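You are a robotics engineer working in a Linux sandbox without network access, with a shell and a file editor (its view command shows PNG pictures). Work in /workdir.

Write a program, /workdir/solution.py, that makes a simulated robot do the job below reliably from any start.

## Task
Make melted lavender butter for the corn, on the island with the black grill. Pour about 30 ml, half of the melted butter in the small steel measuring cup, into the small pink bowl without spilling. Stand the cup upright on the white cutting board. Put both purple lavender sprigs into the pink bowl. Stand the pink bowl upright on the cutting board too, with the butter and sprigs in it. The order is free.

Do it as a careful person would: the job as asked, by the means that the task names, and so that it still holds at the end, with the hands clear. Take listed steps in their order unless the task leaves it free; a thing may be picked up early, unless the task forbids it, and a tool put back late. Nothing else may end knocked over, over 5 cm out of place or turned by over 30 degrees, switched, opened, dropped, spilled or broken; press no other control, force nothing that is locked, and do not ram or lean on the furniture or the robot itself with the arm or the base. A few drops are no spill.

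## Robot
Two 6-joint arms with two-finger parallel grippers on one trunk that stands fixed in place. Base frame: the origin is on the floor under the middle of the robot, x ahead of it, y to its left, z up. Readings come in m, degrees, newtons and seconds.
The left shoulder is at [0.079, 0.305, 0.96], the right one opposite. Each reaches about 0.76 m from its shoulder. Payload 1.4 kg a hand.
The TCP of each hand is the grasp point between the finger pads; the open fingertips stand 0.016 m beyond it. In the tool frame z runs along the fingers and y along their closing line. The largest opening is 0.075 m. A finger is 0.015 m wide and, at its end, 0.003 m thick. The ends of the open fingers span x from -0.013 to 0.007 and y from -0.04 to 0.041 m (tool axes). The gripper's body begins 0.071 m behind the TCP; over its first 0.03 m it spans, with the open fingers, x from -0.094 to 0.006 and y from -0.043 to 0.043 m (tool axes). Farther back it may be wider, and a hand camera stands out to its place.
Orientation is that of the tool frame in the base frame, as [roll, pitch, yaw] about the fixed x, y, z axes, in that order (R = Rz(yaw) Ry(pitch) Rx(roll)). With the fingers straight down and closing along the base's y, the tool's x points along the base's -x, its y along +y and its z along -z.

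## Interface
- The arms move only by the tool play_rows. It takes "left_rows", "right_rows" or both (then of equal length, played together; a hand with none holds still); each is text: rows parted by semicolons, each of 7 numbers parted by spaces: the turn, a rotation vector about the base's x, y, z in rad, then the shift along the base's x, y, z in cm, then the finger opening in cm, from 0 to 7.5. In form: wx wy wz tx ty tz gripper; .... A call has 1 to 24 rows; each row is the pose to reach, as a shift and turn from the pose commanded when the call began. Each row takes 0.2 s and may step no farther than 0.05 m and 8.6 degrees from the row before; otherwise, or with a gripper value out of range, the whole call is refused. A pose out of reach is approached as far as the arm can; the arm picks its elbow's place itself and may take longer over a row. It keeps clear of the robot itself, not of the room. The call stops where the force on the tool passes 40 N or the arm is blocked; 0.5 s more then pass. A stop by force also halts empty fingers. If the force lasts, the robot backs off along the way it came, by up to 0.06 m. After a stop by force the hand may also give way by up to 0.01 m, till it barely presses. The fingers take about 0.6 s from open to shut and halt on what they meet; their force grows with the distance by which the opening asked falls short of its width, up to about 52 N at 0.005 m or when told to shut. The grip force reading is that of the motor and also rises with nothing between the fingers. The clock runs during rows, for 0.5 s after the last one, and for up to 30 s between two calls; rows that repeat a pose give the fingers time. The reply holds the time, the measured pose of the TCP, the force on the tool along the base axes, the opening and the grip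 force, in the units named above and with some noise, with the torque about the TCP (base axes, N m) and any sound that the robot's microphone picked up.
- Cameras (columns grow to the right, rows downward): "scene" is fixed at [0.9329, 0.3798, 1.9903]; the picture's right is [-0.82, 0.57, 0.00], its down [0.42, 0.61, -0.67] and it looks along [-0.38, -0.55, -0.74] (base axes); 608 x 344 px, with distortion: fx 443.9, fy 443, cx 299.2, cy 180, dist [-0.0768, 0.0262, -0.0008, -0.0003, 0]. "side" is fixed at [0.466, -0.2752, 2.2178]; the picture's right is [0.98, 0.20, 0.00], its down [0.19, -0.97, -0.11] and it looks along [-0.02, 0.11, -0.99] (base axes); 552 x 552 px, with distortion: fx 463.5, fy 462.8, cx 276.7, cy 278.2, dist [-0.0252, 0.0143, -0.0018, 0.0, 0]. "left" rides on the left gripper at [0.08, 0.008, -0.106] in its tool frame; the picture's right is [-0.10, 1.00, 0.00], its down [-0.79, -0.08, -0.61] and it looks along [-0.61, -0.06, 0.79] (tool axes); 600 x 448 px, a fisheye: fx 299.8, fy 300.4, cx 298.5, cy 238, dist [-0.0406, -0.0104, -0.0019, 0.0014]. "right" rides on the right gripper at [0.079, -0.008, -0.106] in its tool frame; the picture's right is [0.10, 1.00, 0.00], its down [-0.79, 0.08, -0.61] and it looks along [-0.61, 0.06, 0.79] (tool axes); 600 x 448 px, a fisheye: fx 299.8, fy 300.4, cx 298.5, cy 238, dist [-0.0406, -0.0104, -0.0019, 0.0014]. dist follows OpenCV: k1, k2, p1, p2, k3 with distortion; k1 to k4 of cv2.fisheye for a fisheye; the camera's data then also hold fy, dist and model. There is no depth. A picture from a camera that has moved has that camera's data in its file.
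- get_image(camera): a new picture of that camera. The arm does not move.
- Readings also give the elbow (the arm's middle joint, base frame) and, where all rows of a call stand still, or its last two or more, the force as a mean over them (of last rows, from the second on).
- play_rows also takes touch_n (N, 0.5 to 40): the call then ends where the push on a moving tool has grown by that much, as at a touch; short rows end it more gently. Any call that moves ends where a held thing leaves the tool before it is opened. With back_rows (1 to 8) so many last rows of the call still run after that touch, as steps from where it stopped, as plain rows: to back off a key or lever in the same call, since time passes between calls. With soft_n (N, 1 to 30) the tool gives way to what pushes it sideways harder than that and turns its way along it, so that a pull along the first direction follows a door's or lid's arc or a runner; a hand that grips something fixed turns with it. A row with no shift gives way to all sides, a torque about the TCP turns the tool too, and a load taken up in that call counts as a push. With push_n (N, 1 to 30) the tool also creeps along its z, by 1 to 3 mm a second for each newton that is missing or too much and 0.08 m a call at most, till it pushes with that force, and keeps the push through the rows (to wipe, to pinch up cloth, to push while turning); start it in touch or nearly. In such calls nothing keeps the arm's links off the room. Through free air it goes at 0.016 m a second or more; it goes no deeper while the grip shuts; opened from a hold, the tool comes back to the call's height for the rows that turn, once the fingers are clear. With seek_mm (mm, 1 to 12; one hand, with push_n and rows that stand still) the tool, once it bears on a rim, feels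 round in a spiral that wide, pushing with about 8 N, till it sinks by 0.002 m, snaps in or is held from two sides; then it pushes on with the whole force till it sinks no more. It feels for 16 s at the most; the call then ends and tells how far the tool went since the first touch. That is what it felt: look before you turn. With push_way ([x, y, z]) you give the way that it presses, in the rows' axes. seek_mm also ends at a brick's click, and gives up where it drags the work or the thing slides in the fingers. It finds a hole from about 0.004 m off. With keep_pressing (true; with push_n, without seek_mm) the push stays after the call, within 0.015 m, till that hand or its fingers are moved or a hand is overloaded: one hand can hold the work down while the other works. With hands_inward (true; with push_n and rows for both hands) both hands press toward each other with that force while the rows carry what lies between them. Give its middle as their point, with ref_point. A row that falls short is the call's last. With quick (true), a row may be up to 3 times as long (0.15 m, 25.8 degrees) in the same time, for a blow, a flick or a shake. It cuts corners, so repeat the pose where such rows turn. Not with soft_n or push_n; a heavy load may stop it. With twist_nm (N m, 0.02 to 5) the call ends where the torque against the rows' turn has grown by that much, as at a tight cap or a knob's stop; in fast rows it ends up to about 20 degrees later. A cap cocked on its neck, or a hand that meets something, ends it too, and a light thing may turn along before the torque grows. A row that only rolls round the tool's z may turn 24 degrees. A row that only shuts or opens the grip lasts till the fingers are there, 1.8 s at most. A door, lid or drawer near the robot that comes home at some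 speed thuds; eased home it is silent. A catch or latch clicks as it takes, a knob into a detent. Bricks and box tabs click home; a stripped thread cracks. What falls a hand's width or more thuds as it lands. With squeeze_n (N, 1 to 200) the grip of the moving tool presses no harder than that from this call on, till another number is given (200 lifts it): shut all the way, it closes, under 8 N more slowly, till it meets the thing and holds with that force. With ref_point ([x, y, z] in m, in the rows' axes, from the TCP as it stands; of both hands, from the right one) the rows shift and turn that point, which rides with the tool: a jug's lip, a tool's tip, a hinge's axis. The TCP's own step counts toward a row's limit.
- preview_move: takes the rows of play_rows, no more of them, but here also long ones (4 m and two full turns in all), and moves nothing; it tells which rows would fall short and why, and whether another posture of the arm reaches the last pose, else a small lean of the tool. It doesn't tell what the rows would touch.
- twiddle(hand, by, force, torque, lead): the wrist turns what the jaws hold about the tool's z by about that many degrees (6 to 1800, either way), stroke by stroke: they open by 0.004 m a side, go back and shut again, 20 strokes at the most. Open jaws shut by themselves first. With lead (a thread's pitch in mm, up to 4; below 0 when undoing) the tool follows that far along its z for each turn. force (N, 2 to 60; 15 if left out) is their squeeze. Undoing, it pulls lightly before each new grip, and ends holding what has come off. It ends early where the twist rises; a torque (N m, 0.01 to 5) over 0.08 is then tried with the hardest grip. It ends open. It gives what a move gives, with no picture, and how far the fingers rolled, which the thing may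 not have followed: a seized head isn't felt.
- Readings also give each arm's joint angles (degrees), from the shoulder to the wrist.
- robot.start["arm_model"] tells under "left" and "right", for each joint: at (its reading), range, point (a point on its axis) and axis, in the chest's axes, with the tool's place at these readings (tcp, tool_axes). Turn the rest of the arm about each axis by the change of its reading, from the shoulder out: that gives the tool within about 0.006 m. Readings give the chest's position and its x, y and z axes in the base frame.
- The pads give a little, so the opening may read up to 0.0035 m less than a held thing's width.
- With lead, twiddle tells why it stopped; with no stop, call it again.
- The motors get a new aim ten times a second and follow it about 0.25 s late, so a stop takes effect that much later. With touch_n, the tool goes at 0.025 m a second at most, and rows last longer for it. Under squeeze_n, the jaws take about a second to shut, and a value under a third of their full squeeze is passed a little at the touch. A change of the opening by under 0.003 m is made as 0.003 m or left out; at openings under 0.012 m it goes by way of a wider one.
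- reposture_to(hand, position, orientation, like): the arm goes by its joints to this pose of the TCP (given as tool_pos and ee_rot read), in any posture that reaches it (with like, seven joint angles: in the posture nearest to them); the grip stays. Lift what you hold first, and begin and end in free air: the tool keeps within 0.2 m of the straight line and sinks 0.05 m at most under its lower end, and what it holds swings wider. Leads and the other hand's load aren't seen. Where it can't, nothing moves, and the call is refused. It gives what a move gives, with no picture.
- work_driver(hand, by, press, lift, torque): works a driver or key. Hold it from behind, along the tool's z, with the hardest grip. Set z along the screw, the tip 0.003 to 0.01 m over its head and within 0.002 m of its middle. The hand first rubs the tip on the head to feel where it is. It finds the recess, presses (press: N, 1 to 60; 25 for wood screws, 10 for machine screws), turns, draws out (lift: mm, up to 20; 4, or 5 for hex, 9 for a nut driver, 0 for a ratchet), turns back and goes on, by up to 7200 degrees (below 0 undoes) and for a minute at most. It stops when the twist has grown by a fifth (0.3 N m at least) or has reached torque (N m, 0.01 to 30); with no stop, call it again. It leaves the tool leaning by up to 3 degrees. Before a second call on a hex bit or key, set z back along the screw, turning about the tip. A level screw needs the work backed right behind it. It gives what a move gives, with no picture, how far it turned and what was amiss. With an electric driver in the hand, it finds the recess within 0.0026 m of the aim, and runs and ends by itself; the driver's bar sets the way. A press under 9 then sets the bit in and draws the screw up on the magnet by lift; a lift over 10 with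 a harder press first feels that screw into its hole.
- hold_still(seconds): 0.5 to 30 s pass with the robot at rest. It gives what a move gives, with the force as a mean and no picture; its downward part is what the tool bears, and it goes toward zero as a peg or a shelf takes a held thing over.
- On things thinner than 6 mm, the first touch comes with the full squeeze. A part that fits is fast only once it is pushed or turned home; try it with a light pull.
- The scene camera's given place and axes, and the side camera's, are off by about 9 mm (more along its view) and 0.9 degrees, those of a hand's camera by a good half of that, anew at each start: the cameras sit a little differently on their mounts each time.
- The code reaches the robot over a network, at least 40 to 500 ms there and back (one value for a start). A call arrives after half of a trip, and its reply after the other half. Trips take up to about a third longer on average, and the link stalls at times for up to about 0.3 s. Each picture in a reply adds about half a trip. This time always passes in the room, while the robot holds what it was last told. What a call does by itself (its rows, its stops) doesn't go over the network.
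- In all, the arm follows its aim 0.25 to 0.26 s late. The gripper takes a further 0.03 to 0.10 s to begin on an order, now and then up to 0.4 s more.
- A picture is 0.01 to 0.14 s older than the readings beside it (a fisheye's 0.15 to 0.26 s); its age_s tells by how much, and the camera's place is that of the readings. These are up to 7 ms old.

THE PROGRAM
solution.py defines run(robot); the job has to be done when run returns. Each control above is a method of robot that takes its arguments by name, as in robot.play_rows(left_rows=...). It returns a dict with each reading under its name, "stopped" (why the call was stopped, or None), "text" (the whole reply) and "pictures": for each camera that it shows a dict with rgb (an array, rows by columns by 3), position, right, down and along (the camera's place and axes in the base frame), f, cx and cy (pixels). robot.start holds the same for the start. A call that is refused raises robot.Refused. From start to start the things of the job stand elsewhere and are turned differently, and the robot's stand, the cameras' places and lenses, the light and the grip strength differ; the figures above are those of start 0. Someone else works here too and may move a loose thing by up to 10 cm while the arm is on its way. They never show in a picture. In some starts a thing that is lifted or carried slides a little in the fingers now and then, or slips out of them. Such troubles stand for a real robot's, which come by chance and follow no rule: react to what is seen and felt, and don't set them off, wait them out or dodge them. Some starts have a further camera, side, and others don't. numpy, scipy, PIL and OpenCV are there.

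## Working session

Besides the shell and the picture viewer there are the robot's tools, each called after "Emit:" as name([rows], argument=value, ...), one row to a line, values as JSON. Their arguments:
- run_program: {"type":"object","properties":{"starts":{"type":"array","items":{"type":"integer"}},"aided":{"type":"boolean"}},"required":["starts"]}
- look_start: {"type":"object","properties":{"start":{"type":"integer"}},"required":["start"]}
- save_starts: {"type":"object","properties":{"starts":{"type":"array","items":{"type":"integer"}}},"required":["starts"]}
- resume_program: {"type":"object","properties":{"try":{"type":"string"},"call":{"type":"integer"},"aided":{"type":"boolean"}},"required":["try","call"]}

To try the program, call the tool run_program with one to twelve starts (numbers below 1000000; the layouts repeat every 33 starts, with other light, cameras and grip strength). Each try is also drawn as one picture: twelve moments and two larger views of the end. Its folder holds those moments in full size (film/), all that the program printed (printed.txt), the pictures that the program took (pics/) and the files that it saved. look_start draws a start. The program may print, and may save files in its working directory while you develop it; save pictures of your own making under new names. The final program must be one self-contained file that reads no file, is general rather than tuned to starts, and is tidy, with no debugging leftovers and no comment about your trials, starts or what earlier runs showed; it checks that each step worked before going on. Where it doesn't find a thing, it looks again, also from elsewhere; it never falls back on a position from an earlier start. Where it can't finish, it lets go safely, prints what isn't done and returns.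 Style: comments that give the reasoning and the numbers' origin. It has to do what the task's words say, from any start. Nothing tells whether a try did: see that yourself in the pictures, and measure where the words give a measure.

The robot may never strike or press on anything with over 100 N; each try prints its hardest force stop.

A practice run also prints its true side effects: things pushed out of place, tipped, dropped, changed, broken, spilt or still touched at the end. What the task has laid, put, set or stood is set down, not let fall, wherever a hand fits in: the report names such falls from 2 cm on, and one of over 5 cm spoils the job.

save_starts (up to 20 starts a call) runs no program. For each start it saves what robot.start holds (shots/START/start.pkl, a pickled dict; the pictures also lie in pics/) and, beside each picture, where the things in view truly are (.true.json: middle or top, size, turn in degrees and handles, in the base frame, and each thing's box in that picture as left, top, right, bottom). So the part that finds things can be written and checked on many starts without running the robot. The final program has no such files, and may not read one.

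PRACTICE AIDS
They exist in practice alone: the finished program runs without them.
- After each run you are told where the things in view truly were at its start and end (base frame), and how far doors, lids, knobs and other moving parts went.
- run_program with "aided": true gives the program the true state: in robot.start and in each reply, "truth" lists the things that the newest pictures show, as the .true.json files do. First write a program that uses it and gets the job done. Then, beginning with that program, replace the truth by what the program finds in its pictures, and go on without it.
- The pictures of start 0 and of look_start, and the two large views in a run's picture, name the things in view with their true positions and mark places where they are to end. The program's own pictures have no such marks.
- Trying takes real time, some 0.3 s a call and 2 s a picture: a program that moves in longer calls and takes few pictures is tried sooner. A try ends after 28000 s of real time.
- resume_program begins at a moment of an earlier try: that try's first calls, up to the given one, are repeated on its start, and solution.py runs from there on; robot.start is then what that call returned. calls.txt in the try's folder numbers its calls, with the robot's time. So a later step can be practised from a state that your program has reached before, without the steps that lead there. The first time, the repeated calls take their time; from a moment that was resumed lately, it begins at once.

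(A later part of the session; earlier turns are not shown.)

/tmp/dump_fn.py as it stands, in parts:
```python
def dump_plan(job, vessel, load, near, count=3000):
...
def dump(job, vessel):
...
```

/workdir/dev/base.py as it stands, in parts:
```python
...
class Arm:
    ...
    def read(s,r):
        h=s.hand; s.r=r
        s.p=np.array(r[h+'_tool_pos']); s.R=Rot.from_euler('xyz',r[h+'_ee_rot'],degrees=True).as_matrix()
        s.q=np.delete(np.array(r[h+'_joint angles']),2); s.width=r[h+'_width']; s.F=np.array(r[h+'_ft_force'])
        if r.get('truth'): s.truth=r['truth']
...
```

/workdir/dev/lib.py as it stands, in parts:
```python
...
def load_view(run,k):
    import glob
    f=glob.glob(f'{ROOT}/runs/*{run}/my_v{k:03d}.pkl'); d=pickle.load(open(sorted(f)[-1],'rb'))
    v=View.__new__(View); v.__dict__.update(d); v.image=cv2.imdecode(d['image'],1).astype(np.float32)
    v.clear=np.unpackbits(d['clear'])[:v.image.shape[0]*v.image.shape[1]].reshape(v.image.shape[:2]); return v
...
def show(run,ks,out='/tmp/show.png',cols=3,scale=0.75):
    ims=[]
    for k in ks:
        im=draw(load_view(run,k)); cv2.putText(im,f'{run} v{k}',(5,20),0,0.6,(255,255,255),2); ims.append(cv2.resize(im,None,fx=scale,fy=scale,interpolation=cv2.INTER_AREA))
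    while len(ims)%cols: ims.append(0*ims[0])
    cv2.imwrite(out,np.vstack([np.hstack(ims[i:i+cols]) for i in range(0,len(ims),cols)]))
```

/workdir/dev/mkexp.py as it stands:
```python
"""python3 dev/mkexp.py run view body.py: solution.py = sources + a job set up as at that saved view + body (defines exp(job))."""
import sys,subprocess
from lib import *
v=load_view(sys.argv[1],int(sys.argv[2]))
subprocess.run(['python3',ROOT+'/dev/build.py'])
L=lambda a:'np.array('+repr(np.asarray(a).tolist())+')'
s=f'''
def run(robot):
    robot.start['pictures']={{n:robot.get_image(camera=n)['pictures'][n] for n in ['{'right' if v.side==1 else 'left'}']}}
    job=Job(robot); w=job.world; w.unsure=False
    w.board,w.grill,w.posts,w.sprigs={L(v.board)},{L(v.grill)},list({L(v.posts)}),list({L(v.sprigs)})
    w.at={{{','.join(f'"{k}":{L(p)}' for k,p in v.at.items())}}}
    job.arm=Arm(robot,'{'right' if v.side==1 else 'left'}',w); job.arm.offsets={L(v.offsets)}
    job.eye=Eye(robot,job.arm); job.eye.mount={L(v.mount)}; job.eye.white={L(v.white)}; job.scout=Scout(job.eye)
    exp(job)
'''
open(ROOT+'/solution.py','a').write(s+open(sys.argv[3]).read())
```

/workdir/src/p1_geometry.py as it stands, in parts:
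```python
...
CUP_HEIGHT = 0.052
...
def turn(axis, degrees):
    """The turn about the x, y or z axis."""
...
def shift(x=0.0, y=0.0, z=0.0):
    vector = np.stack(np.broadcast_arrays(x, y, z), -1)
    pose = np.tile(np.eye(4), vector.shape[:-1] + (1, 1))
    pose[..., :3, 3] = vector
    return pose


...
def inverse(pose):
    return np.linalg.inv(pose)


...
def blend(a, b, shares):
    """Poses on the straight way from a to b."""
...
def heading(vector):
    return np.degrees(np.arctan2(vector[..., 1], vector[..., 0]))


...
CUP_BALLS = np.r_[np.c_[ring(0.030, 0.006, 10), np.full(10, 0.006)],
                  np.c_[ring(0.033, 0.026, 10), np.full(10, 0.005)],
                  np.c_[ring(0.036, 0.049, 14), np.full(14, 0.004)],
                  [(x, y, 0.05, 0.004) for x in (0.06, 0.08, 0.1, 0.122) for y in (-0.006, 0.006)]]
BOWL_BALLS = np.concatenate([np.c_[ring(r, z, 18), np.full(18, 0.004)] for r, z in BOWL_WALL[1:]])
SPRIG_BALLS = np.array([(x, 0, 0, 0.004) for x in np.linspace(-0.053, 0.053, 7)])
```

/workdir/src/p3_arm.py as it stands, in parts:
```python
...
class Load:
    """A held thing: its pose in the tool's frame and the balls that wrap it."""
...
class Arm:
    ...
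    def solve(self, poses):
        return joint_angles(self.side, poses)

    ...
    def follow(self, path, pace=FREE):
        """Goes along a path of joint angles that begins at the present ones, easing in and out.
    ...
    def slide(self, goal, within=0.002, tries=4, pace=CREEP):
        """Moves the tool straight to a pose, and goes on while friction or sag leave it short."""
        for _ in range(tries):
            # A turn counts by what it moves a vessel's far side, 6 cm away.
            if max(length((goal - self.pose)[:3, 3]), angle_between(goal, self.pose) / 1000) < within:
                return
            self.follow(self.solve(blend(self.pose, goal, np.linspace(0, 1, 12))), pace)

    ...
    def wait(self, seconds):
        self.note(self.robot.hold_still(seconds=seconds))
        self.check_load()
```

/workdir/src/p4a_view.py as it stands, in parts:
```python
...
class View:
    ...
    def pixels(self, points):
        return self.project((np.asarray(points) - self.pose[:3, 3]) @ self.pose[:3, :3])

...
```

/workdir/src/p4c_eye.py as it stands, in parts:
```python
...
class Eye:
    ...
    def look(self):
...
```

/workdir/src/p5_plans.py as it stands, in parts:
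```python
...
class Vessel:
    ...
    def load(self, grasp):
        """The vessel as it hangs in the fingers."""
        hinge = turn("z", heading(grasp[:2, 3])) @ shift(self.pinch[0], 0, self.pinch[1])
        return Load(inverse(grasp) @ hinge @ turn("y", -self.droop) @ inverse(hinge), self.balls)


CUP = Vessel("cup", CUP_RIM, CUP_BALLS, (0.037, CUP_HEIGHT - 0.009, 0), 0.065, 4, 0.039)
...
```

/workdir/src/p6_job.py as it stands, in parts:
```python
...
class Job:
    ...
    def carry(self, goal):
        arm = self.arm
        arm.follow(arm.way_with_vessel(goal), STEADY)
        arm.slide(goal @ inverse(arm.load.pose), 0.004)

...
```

Emit:
resume_program(try="017_start125", call=96)

```text
start 125: the program ran to its end; ended at 264 s after 24 calls; force stops 0; side effects: pink bowl tipped; spilled 18 ml or g; pink bowl is still touched; something was spilt; picture: runs/019_start125/film.png
truly, at the start (base frame, m): measuring cup middle [0.492, -0.152, 0.946], turned -57.0 degrees; small bowl middle [0.534, 0.058, 0.957], turned 90.0 degrees; cutting board top [0.766, -0.152, 0.924], turned 90.0 degrees; lavender sprig middle [0.453, 0.165, 0.924], turned 179.0 degrees; pink bowl top [0.534, 0.058, 0.927], turned 90.0 degrees; lavender sprig middle [0.39, 0.076, 0.924], turned -7.0 degrees; corn cob middle [0.478, 0.348, 1.077], turned -90.0 degrees; corn cob middle [0.554, 0.376, 1.076], turned 90.0 degrees; dish towel middle [0.499, -0.454, 0.938], its own corners [[0.574, -0.417, 0.934], [0.573, -0.488, 0.927], [0.592, -0.487, 0.939], [0.604, -0.44, 0.926]], 20% lying open; grill plate middle [0.592, 0.378, 1.048], turned 90.0 degrees; electric grill middle [0.592, 0.378, 0.98], turned 90.0 degrees; chicken drumstick middle [0.629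, 0.296, 1.066]; jar cap middle [0.575, -0.359, 1.032], turned 117.0 degrees; lavender jar middle [0.575, -0.359, 0.976], turned 117.0 degrees; teaspoon middle [0.375, -0.083, 0.928], turned -83.0 degrees; chicken thigh middle [0.653, 0.468, 1.066]
truly, at the end (base frame, m): measuring cup middle [0.73, -0.343, 0.95], turned -20.0 degrees; small bowl middle [0.437, -0.08, 1.097], turned -6.0 degrees; cutting board top [0.766, -0.152, 0.924], turned 90.0 degrees; lavender sprig middle [0.453, 0.165, 0.924], turned 179.0 degrees; pink bowl top [0.439, -0.05, 1.098], turned -6.0 degrees; lavender sprig middle [0.39, 0.076, 0.924], turned -7.0 degrees; teaspoon middle [0.375, -0.083, 0.928], turned -83.0 degrees; jar cap middle [0.575, -0.359, 1.032], turned 117.0 degrees; lavender jar middle [0.575, -0.359, 0.976], turned 117.0 degrees; dish towel middle [0.499, -0.454, 0.938], its own corners [[0.574, -0.417, 0.934], [0.573, -0.488, 0.927], [0.592, -0.487, 0.939], [0.604, -0.44, 0.926]], 20% lying open; cutting board middle [0.766, -0.152, 0.922], turned 89.0 degrees; corn cob middle [0.478, 0.348, 1.077], turned -90.0 degrees
room 0.028121709677844046
```

View /workdir/runs/019_start125/film.png

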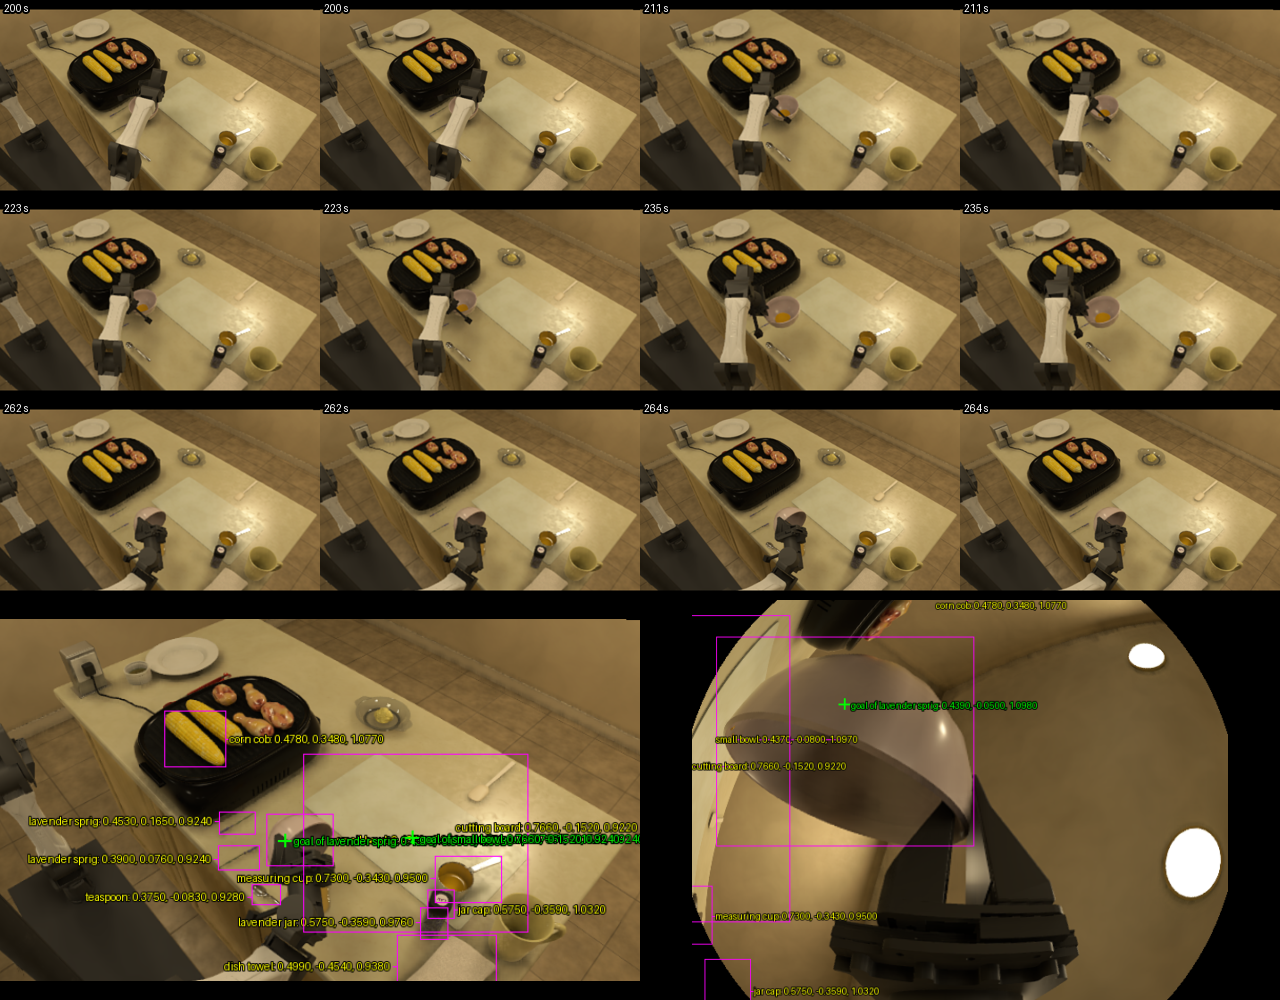

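```bash
cd /workdir/dev; cat /tmp/dump_fn.py > /tmp/dump_cup.py; cat >> /tmp/dump_cup.py <<'EOF'

def exp(job):
    dump(job, CUP)
EOF
python3 mkexp.py 017_start125 23 /tmp/dump_cup.py; python3 -c "
from lib import *
show('019_start125',[0,1],cols=2,scale=1)"; cat ../runs/019_start125/log.txt
```

```text
[209s cpu 1 v1] hover bowl [-0.008   0.0051  0.    ] -180.0 0.0139
[215s cpu 1 v1] at grasp [ 0.0009  0.     -0.0001]
[216s cpu 1 v1] width 0.0069
[223s cpu 1 v1] lifted [ 0.0078  0.0048  1.     -0.0004 -0.001   0.0261] 0.0069
```

View /tmp/show.png

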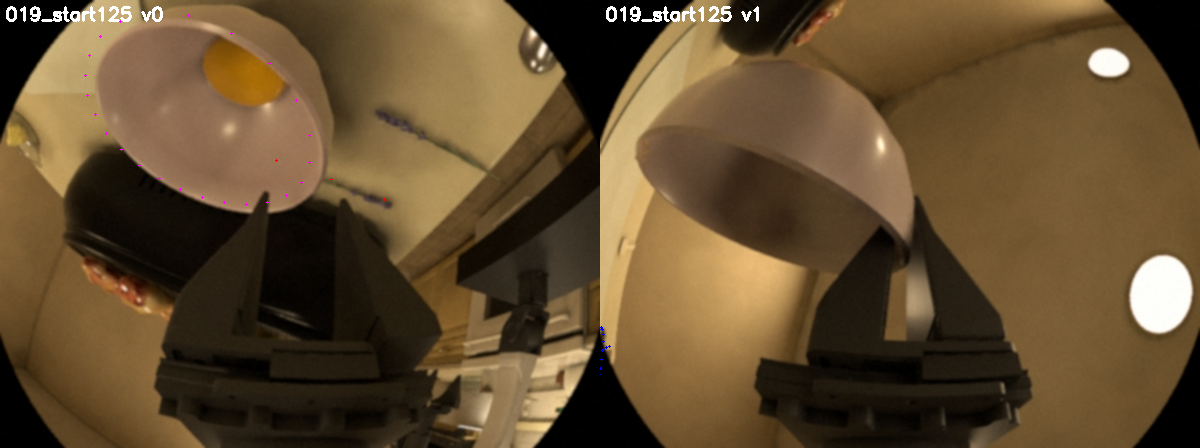

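Emit:
resume_program(try="017_start125", call=96)

```text
start 125: the program crashed; ended at 225 s after 14 calls; force stops 1, the hardest at 40 N; side effects: none; picture: runs/020_start125/film.png
truly, at the start (base frame, m): measuring cup middle [0.492, -0.152, 0.946], turned -57.0 degrees; small bowl middle [0.534, 0.058, 0.957], turned 90.0 degrees; cutting board top [0.766, -0.152, 0.924], turned 90.0 degrees; lavender sprig middle [0.453, 0.165, 0.924], turned 179.0 degrees; pink bowl top [0.534, 0.058, 0.927], turned 90.0 degrees; lavender sprig middle [0.39, 0.076, 0.924], turned -7.0 degrees; corn cob middle [0.478, 0.348, 1.077], turned -90.0 degrees; corn cob middle [0.554, 0.376, 1.076], turned 90.0 degrees; dish towel middle [0.499, -0.454, 0.938], its own corners [[0.574, -0.417, 0.934], [0.573, -0.488, 0.927], [0.592, -0.487, 0.939], [0.604, -0.44, 0.926]], 20% lying open; grill plate middle [0.592, 0.378, 1.048], turned 90.0 degrees; electric grill middle [0.592, 0.378, 0.98], turned 90.0 degrees; chicken drumstick middle [0.629, 0.296, 1.066]; jar cap middle [0.575, -0.359, 1.032], turned 117.0 degrees; lavender jar middle [0.575, -0.359, 0.976], turned 117.0 degrees; teaspoon middle [0.375, -0.083, 0.928], turned -83.0 degrees; chicken thigh middle [0.653, 0.468, 1.066]
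truly, at the end (base frame, m): measuring cup middle [0.73, -0.343, 0.95], turned -20.0 degrees; small bowl middle [0.534, 0.058, 0.957], turned 90.0 degrees; cutting board top [0.766, -0.152, 0.924], turned 90.0 degrees; lavender sprig middle [0.453, 0.165, 0.924], turned 179.0 degrees; pink bowl top [0.534, 0.058, 0.927], turned 90.0 degrees; lavender sprig middle [0.39, 0.076, 0.924], turned -7.0 degrees; lavender jar middle [0.575, -0.359, 0.976], turned 117.0 degrees; jar cap middle [0.575, -0.359, 1.032], turned 117.0 degrees; large mug middle [0.676, -0.51, 0.982], turned -54.0 degrees; dish towel middle [0.499, -0.454, 0.938], its own corners [[0.574, -0.417, 0.934], [0.573, -0.488, 0.927], [0.592, -0.487, 0.939], [0.604, -0.44, 0.926]], 20% lying open; cutting board middle [0.766, -0.152, 0.922], turned 89.0 degrees; teaspoon middle [0.375, -0.083, 0.928], turned -83.0 degrees; rubber spatula middle [1.071, -0.2, 0.924], turned -180.0 degrees; corn cob middle [0.478, 0.348, 1.077], turned -90.0 degrees
Traceback (most recent call last):
  File "solution.py", line 2067, in run
    exp(job)
    ~~~^^^^^
  File "solution.py", line 2101, in exp
    dump(job, CUP)
    ~~~~^^^^^^^^^^
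  File "solution.py", line 2089, in dump
    job.take(vessel, (lambda: best_grasp(arm, vessel, lambda load, _: dump_plan(job, vessel, load, near)[0], np.zeros_like)))
    ~~~~~~~~^^^^^^^^^^^^^^^^^^^^^^^^^^^^^^^^^^^^^^^^^^^^^^^^^^^^^^^^^^^^^^^^^^^^^^^^^^^^^^^^^^^^^^^^^^^^^^^^^^^^^^^^^^^^^^^^^
  File "solution.py", line 1724, in take
    grasp = self.come_over(vessel, choose)
  File "solution.py", line 1714, in come_over
    scout.locate(vessel)
    ~~~~~~~~~~~~^^^^^^^^
  File "solution.py", line 1570, in locate
    for view in self.search(place, vessel.rim.radius + 0.02, vessel.rim.height):
                ~~~~~~~~~~~^^^^^^^^^^^^^^^^^^^^^^^^^^^^^^^^^^^^^^^^^^^^^^^^^^^^
  File "solution.py", line 1562, in search
    yield from self.tour(self.surround(place, radius + 0.02, height), (0.18, 0.3))
               ~~~~~~~~~^^^^^^^^^^^^^^^^^^^^^^^^^^^^^^^^^^^^^^^^^^^^^^^^^^^^^^^^^^
  File "solution.py", line 1452, in tour
    self.arm.go(q)
    ~~~~~~~~~~~^^^
  File "solution.py", line 496, in go
    self.follow(self.way_to(goal))
    ~~~~~~~~~~~^^^^^^^^^^^^^^^^^^^
  File "solution.py", line 491, in follow
    self.play(start, rows)
    ~~~~~~~~~^^^^^^^^^^^^^
  File "solution.py", line 458, in play
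    raise Trouble(f"the arm was stopped: {reply['stopped']}")
<run_path>.Trouble: the arm was stopped: stopped in row 2 (right hand): the force on the tool passed its limit at 40 N (the readings are from after the stop); the commanded pose is now the measured one
```

```bash
cd /workdir/dev; cat ../runs/020_start125/log.txt; tail -8 ../runs/020_start125/calls.txt; ls ../runs/020_start125; python3 -c "
from lib import *
import glob
n=len(glob.glob('../runs/020_start125/my_v*'))
show('020_start125',range(n),cols=3,scale=0.7)
for k in range(n):
    v=load_view('020_start125',k); print(k, v.read_q, v.tool[:3,3], v.tool[:3,2], {a:(b[:3,3],heading(b[:2,0])) for a,b in v.at.items()}, v.posts)
"
```

```text
[217s cpu 4 v3] hover cup [ 0.0069 -0.0003  0.0013] 120.0 -0.0001
[223s cpu 5 v4] not seen from hover
103 210.0 s get_image
104 216.3 s play_rows
105 217.4 s hold_still
106 217.5 s get_image
107 221.9 s play_rows
108 223.1 s hold_still
109 223.2 s get_image
110 225.2 s play_rows
calls.txt
film
film.png
log.txt
my_v000.pkl
my_v001.pkl
my_v002.pkl
my_v003.pkl
pics
printed.txt
solution.py
0 [-0.6 34.8 52.8 35.2 86.1 85.6] [ 0.6617 -0.252   1.1016] [ 0.8049  0.0535 -0.591 ] {'bowl': (array([0.5303, 0.0592, 0.923 ]), np.float64(0.0)), 'cup': (array([ 0.6773, -0.3271,  0.927 ]), np.float64(-15.59935940322388))} [array([ 0.554 , -0.3695,  0.032 ,  1.045 ]), array([ 0.674 , -0.4976,  0.065 ,  1.045 ])]
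1 [  4.3  28.   49.6  74.2 109.5 105.6] [ 0.5421 -0.2798  1.0851] [ 0.4174 -0.3093 -0.8544] {'bowl': (array([0.5303, 0.0592, 0.923 ]), np.float64(0.0)), 'cup': (array([ 0.6788, -0.3307,  0.927 ]), np.float64(-15.59935940322388))} [array([ 0.554 , -0.3695,  0.032 ,  1.045 ]), array([ 0.674 , -0.4976,  0.065 ,  1.045 ])]
2 [-1.3 47.9 35.2 42.8 80.5 -5.2] [ 0.6693 -0.2924  1.0396] [ 0.7662  0.1417 -0.6268] {'bowl': (array([0.5303, 0.0592, 0.923 ]), np.float64(0.0)), 'cup': (array([ 0.6774, -0.3278,  0.9243]), np.float64(-20.0))} [array([ 0.554 , -0.3695,  0.032 ,  1.045 ]), array([ 0.674 , -0.4976,  0.065 ,  1.045 ])]
3 [ -3.5  55.9  23.9  51.6 102.2  13. ] [ 0.6648 -0.3645  1.0109] [ 0.6768 -0.2591 -0.689 ] {'bowl': (array([0.5303, 0.0592, 0.923 ]), np.float64(0.0)), 'cup': (array([ 0.6838, -0.3305,  0.9256]), np.float64(-20.0))} [array([ 0.554 , -0.3695,  0.032 ,  1.045 ]), array([ 0.674 , -0.4976,  0.065 ,  1.045 ])]
```

View /tmp/show.png

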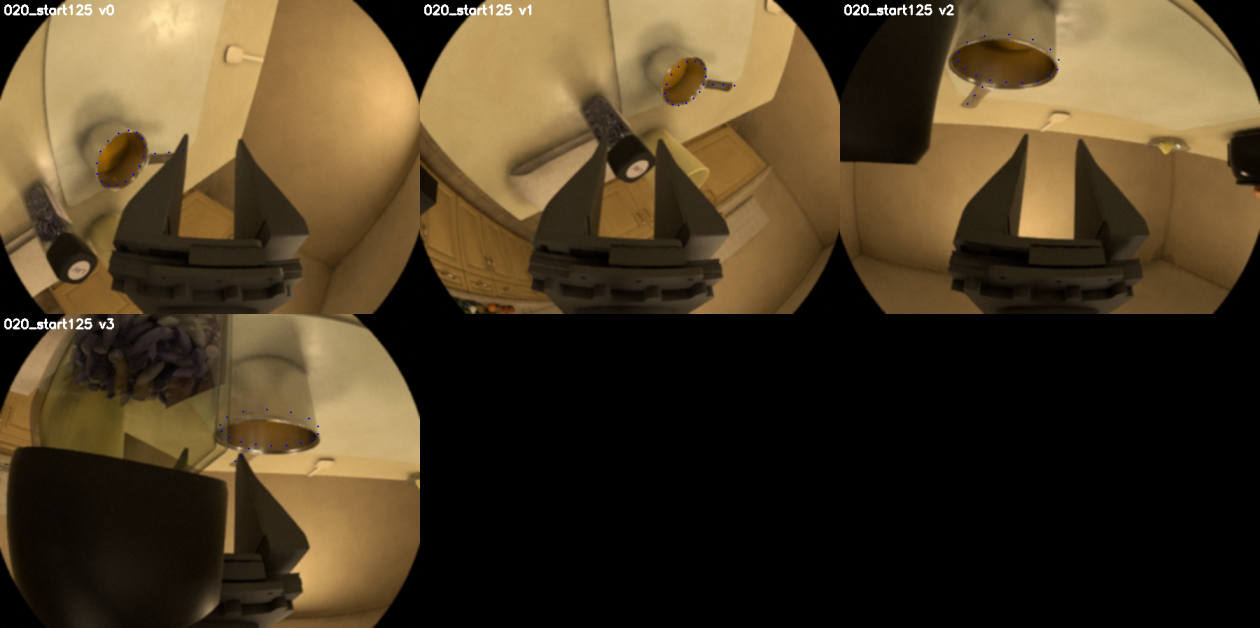

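View /workdir/runs/020_start125/film.png

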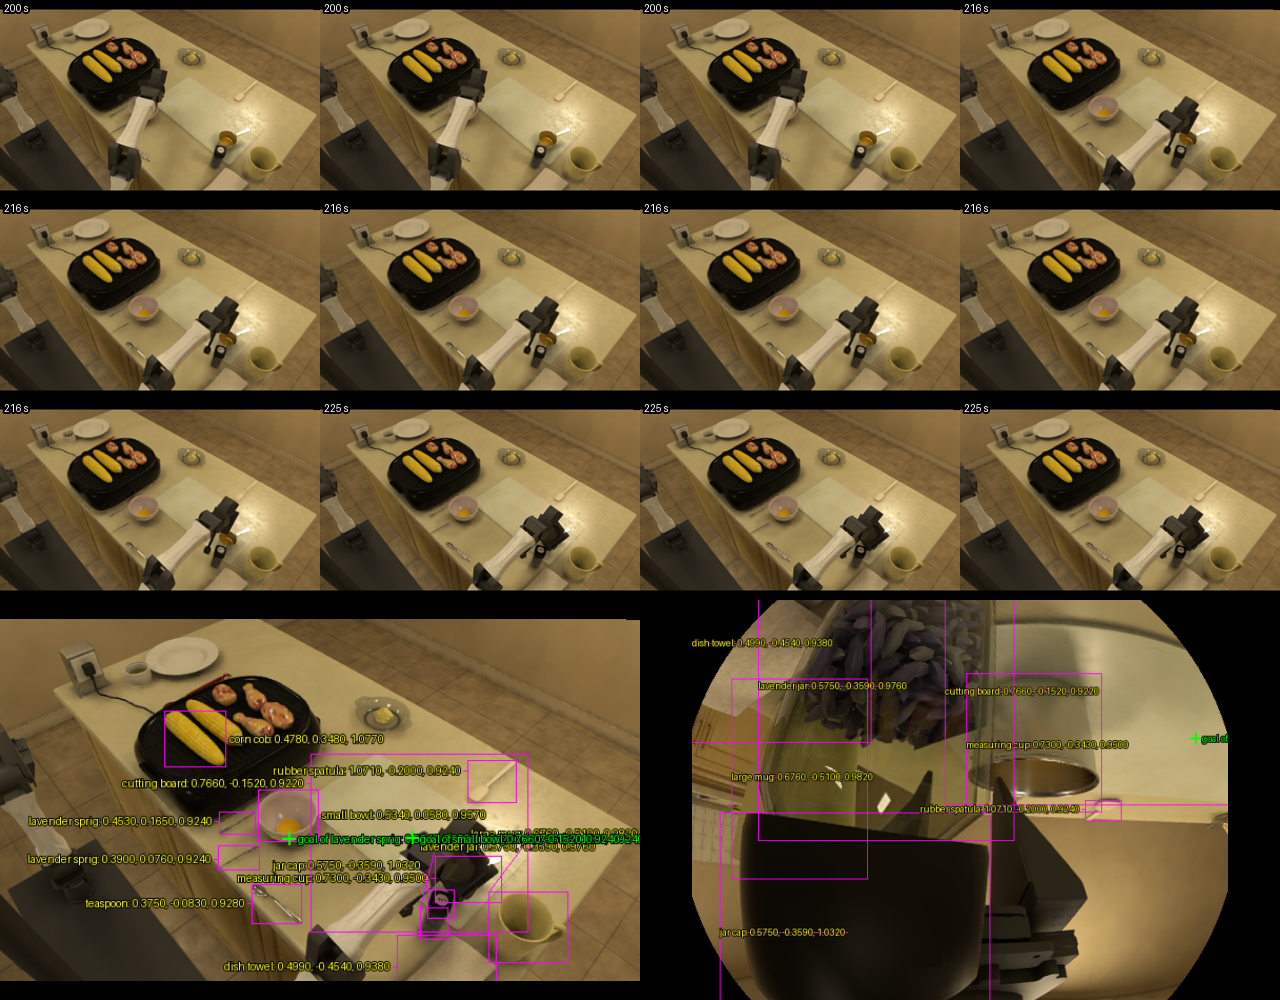

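```bash
cd /workdir/dev; python3 - <<'EOF'
import re
s=open('mkexp.py').read()
s=s.replace("    exp(job)\n'''","    w.edge=w.board[0]-0.42\n    LOAD={L(v.load) if v.load is not None else None}\n    if LOAD is not None: job.arm.load=Load(LOAD,CUP_BALLS if 'cup' not in w.at else BOWL_BALLS if 'bowl' not in w.at else SPRIG_BALLS); job.arm.opening=0; job.held=(CUP,np.eye(4)) if 'cup' not in w.at else None\n    exp(job)\n'''")
open('mkexp.py','w').write(s)
EOF
cat /tmp/dump_fn.py > /tmp/dump_held.py; cat >> /tmp/dump_held.py <<'EOF'

def exp(job):
    arm, w = job.arm, job.world
    # back to 25 degrees first
    now = arm.pose @ arm.load.pose
    tilt = np.degrees(np.arccos(now[2, 2]))
    ax = heading(now[:2, 2])
    lip = now @ shift(z=CUP_HEIGHT)
    back = shift(*lip[:3, 3] + [0, 0, 0.03]) @ turn('z', ax) @ turn('y', 25 - tilt) @ turn('z', -ax) @ shift(*-lip[:3, 3]) @ now
    if tilt > 30: arm.slide(back @ inverse(arm.load.pose), 0.01, 1, (0.01, 3.5))
    arm.wait(2)
    r, poses = dump_plan(job, CUP, arm.load, w.at['bowl'][:2, 3] + [0, -0.15], 60000)
    print('room', r)
    job.carry(poses[0])
    poses = np.concatenate([blend(a, b, np.linspace(0, 1, 4)[:-1]) for a, b in zip(poses, poses[1:])] + [poses[-1:]])
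    path = arm.solve(poses @ inverse(arm.load.pose))
    arm.follow(path + np.linspace(1, 0, len(path))[:, None] * (arm.q - path[0]), (0.01, 3))
    arm.wait(15)
    job.eye.look()
EOF
python3 mkexp.py 017_start125 11 /tmp/dump_held.py; sed -n 40,78p ../runs/017_start125/calls.txt | tr '\n' ';'
```

```text
40 109.9 s play_rows;41 111.1 s play_rows;42 117.7 s play_rows;43 118.9 s play_rows;44 120.0 s hold_still;45 120.2 s get_image;46 122.5 s play_rows;47 123.6 s hold_still;48 123.7 s get_image;49 127.4 s play_rows;50 128.5 s hold_still;51 128.6 s get_image;52 130.7 s play_rows;53 132.3 s hold_still;54 133.4 s hold_still;55 133.6 s get_image;56 135.4 s play_rows;57 137.0 s hold_still;58 138.1 s hold_still;59 138.2 s get_image;60 139.7 s hold_still;61 139.8 s get_image;62 141.6 s play_rows;63 143.2 s hold_still;64 144.3 s hold_still;65 144.4 s get_image;66 145.9 s hold_still;67 146.0 s get_image;68 147.5 s hold_still;69 147.6 s get_image;70 149.4 s play_rows;71 151.0 s hold_still;72 152.1 s hold_still;73 152.2 s get_image;74 155.8 s play_rows;75 158.4 s hold_still;76 167.3 s play_rows;77 172.0 s play_rows;78 173.0 s play_rows;
```

Emit:
resume_program(try="017_start125", call=48)

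```text
start 125: the program ran to its end; ended at 167 s after 11 calls; force stops 0; side effects: measuring cup tipped; spilled 60 ml or g; measuring cup is still touched; something was spilt; picture: runs/021_start125/film.png
truly, at the start (base frame, m): measuring cup middle [0.492, -0.152, 0.946], turned -57.0 degrees; small bowl middle [0.534, 0.058, 0.957], turned 90.0 degrees; cutting board top [0.766, -0.152, 0.924], turned 90.0 degrees; lavender sprig middle [0.453, 0.165, 0.924], turned 179.0 degrees; pink bowl top [0.534, 0.058, 0.927], turned 90.0 degrees; lavender sprig middle [0.39, 0.076, 0.924], turned -7.0 degrees; corn cob middle [0.478, 0.348, 1.077], turned -90.0 degrees; corn cob middle [0.554, 0.376, 1.076], turned 90.0 degrees; dish towel middle [0.499, -0.454, 0.938], its own corners [[0.574, -0.417, 0.934], [0.573, -0.488, 0.927], [0.592, -0.487, 0.939], [0.604, -0.44, 0.926]], 20% lying open; grill plate middle [0.592, 0.378, 1.048], turned 90.0 degrees; electric grill middle [0.592, 0.378, 0.98], turned 90.0 degrees; chicken drumstick middle [0.629, 0.296, 1.066]; jar cap middle [0.575, -0.359, 1.032], turned 117.0 degrees; lavender jar middle [0.575, -0.359, 0.976], turned 117.0 degrees; teaspoon middle [0.375, -0.083, 0.928], turned -83.0 degrees; chicken thigh middle [0.653, 0.468, 1.066]
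truly, at the end (base frame, m): measuring cup middle [0.626, -0.21, 1.122], turned -27.0 degrees; small bowl middle [0.534, 0.058, 0.957], turned 90.0 degrees; cutting board top [0.766, -0.152, 0.924], turned 90.0 degrees; lavender sprig middle [0.453, 0.165, 0.924], turned 179.0 degrees; pink bowl top [0.534, 0.058, 0.927], turned 90.0 degrees; lavender sprig middle [0.39, 0.076, 0.924], turned -7.0 degrees; jar cap middle [0.575, -0.359, 1.032], turned 117.0 degrees; lavender jar middle [0.575, -0.359, 0.976], turned 117.0 degrees; cutting board middle [0.766, -0.152, 0.922], turned 89.0 degrees; teaspoon middle [0.375, -0.083, 0.928], turned -83.0 degrees; dish towel middle [0.499, -0.454, 0.938], its own corners [[0.574, -0.417, 0.934], [0.573, -0.488, 0.927], [0.592, -0.487, 0.939], [0.604, -0.44, 0.926]], 20% lying open; large mug middle [0.676, -0.51, 0.982], turned -54.0 degrees; corn cob middle [0.478, 0.348, 1.077], turned -90.0 degrees
room 0.028898697170395827
```

Emit:
resume_program(try="017_start125", call=75)

```text
start 125: the program ran to its end; ended at 201 s after 10 calls; force stops 0; side effects: measuring cup tipped; spilled 42 ml or g; measuring cup is still touched; something was spilt; picture: runs/022_start125/film.png
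truly, at the start (base frame, m): measuring cup middle [0.492, -0.152, 0.946], turned -57.0 degrees; small bowl middle [0.534, 0.058, 0.957], turned 90.0 degrees; cutting board top [0.766, -0.152, 0.924], turned 90.0 degrees; lavender sprig middle [0.453, 0.165, 0.924], turned 179.0 degrees; pink bowl top [0.534, 0.058, 0.927], turned 90.0 degrees; lavender sprig middle [0.39, 0.076, 0.924], turned -7.0 degrees; corn cob middle [0.478, 0.348, 1.077], turned -90.0 degrees; corn cob middle [0.554, 0.376, 1.076], turned 90.0 degrees; dish towel middle [0.499, -0.454, 0.938], its own corners [[0.574, -0.417, 0.934], [0.573, -0.488, 0.927], [0.592, -0.487, 0.939], [0.604, -0.44, 0.926]], 20% lying open; grill plate middle [0.592, 0.378, 1.048], turned 90.0 degrees; electric grill middle [0.592, 0.378, 0.98], turned 90.0 degrees; chicken drumstick middle [0.629, 0.296, 1.066]; jar cap middle [0.575, -0.359, 1.032], turned 117.0 degrees; lavender jar middle [0.575, -0.359, 0.976], turned 117.0 degrees; teaspoon middle [0.375, -0.083, 0.928], turned -83.0 degrees; chicken thigh middle [0.653, 0.468, 1.066]
truly, at the end (base frame, m): measuring cup middle [0.624, -0.21, 1.119], turned -27.0 degrees; small bowl middle [0.534, 0.058, 0.957], turned 90.0 degrees; cutting board top [0.766, -0.152, 0.924], turned 90.0 degrees; lavender sprig middle [0.453, 0.165, 0.924], turned 179.0 degrees; pink bowl top [0.534, 0.058, 0.927], turned 90.0 degrees; lavender sprig middle [0.39, 0.076, 0.924], turned -7.0 degrees; jar cap middle [0.575, -0.359, 1.032], turned 117.0 degrees; lavender jar middle [0.575, -0.359, 0.976], turned 117.0 degrees; cutting board middle [0.766, -0.152, 0.922], turned 89.0 degrees; teaspoon middle [0.375, -0.083, 0.928], turned -83.0 degrees; dish towel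 middle [0.499, -0.454, 0.938], its own corners [[0.574, -0.417, 0.934], [0.573, -0.488, 0.927], [0.592, -0.487, 0.939], [0.604, -0.44, 0.926]], 20% lying open; large mug middle [0.676, -0.51, 0.982], turned -54.0 degrees; corn cob middle [0.478, 0.348, 1.077], turned -90.0 degrees
room 0.028873697170395826
```

```bash
cd /workdir/dev; python3 - <<'EOF'
from lib import *
ims=[]
for run,ks in (('017_start115',(10,16,17,18,19,22)),('017_start117',(10,16,17,18,21)),('017_start105',(14,))):
    for k in ks:
        v=load_view(run,k); im=np.ascontiguousarray(v.image[...,::-1].astype(np.uint8))
        c=v.pixels(v.at['bowl'][:3,3]+[0,0,0.04]); x=int(np.clip(c[0]-150,0,300)); y=int(np.clip(c[1]-130,0,448-260))
        im=im[y:y+260,x:x+300].copy(); cv2.putText(im,f'{run[-3:]} v{k}',(5,20),0,0.6,(255,255,255),2); ims.append(im)
cv2.imwrite('/tmp/show.png',np.vstack([np.hstack(ims[i:i+4]) for i in range(0,12,4)]))
EOF
```

```text
(no output)
```

View /tmp/show.png

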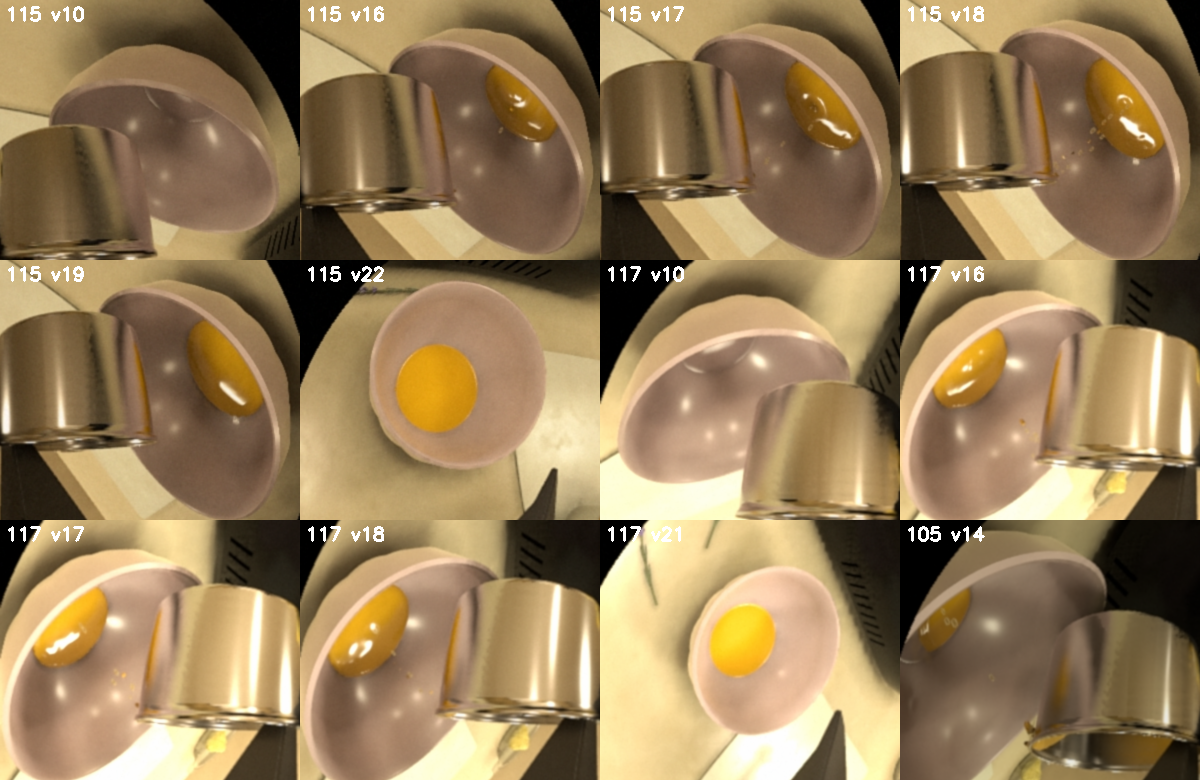

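```bash
cd /workdir; grep -H "depths" runs/*/log.txt runs/*/printed.txt 2>/dev/null | cut -c1-170; grep -H "meter" runs/012*/printed.txt runs/013*/printed.txt runs/017_start105/log.txt | cut -c1-100 | awk '{print $1,$(NF>7?6:5),$7,$8}' | tr '\n' ';' | sed 's/runs\///g; s/\/printed.txt:\[[0-9]*s//g; s/\/log.txt:\[[0-9]*s//g' | fold -w 200
```

```text
runs/013_start100/log.txt:[70s cpu 59 v9] depths 0.02 [0.0175 0.0205 0.0185 0.0215 0.02  ]
runs/013_start101/log.txt:[72s cpu 60 v9] depths 0.021 [0.0185 0.0215 0.0215 0.021  0.0205]
runs/013_start102/log.txt:[66s cpu 65 v9] depths 0.0215 [0.021  0.0215 0.0215 0.0195 0.0205 0.0215 0.0215]
runs/013_start103/log.txt:[60s cpu 61 v9] depths 0.021 [0.021  0.0215 0.0295 0.0205 0.0205]
runs/013_start104/log.txt:[69s cpu 58 v9] depths 0.021 [0.0205 0.021  0.0215 0.021  0.0215 0.0205 0.02  ]
runs/013_start105/log.txt:[65s cpu 66 v9] depths 0.0205 [0.02  0.02  0.021 0.021 0.021 0.016]
runs/017_start101/log.txt:[67s cpu 45 v9] depths 0.021 [0.019  0.021  0.0215 0.021  0.0205]
runs/017_start105/log.txt:[63s cpu 42 v9] depths 0.0205 [0.02   0.0205 0.0215 0.021  0.0205 0.017 ]
runs/017_start115/log.txt:[63s cpu 44 v9] depths 0.0205 [0.021  0.0205 0.0205 0.02   0.021  0.0215 0.019  0.0195]
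runs/017_start117/log.txt:[66s cpu 43 v9] depths 0.0203 [0.019  0.0215 0.0215 0.0195 0.021  0.0195]
runs/017_start125/log.txt:[70s cpu 44 v9] depths 0.0215 [0.021  0.0215 0.022  0.022  0.021 ]
runs/012_start0/printed.txt:[64s cpu 52 v9] depths 0.0213 [0.019500000000000014, 0.021500000000000016, 0.020500000000000015, None, 0.021000000000000015, 0.022000000000000
012_start0 38 37.6 0.0;012_start0 42.0 42.1 0.0;012_start0 46.0 46.0 0.0;012_start0 50.0 49.8 11.7242;012_start0 50.0 49.8 12.3734;012_start0 54.0 54.3 19.6153;012_start0 54.0 54.3 21.1432;012_start0 
54.0 54.3 22.8838;012_start0 54.0 54.4 22.9012;012_start0 56.2 56.1 29.5068;017_start105 38 37.0 0.0;017_start105 42.0 42.2 0.0;017_start105 46.0 46.2 0.0;017_start105 50.0 49.8 6.0656;017_start105 38
 37.9 4.9781;017_start105 42.0 42.1 4.9655;017_start105 46.0 45.9 5.0171;017_start105 50.0 50.2 16.6072;017_start105 50.0 50.2 17.2235;017_start105 54.0 54.2 29.4904;
```

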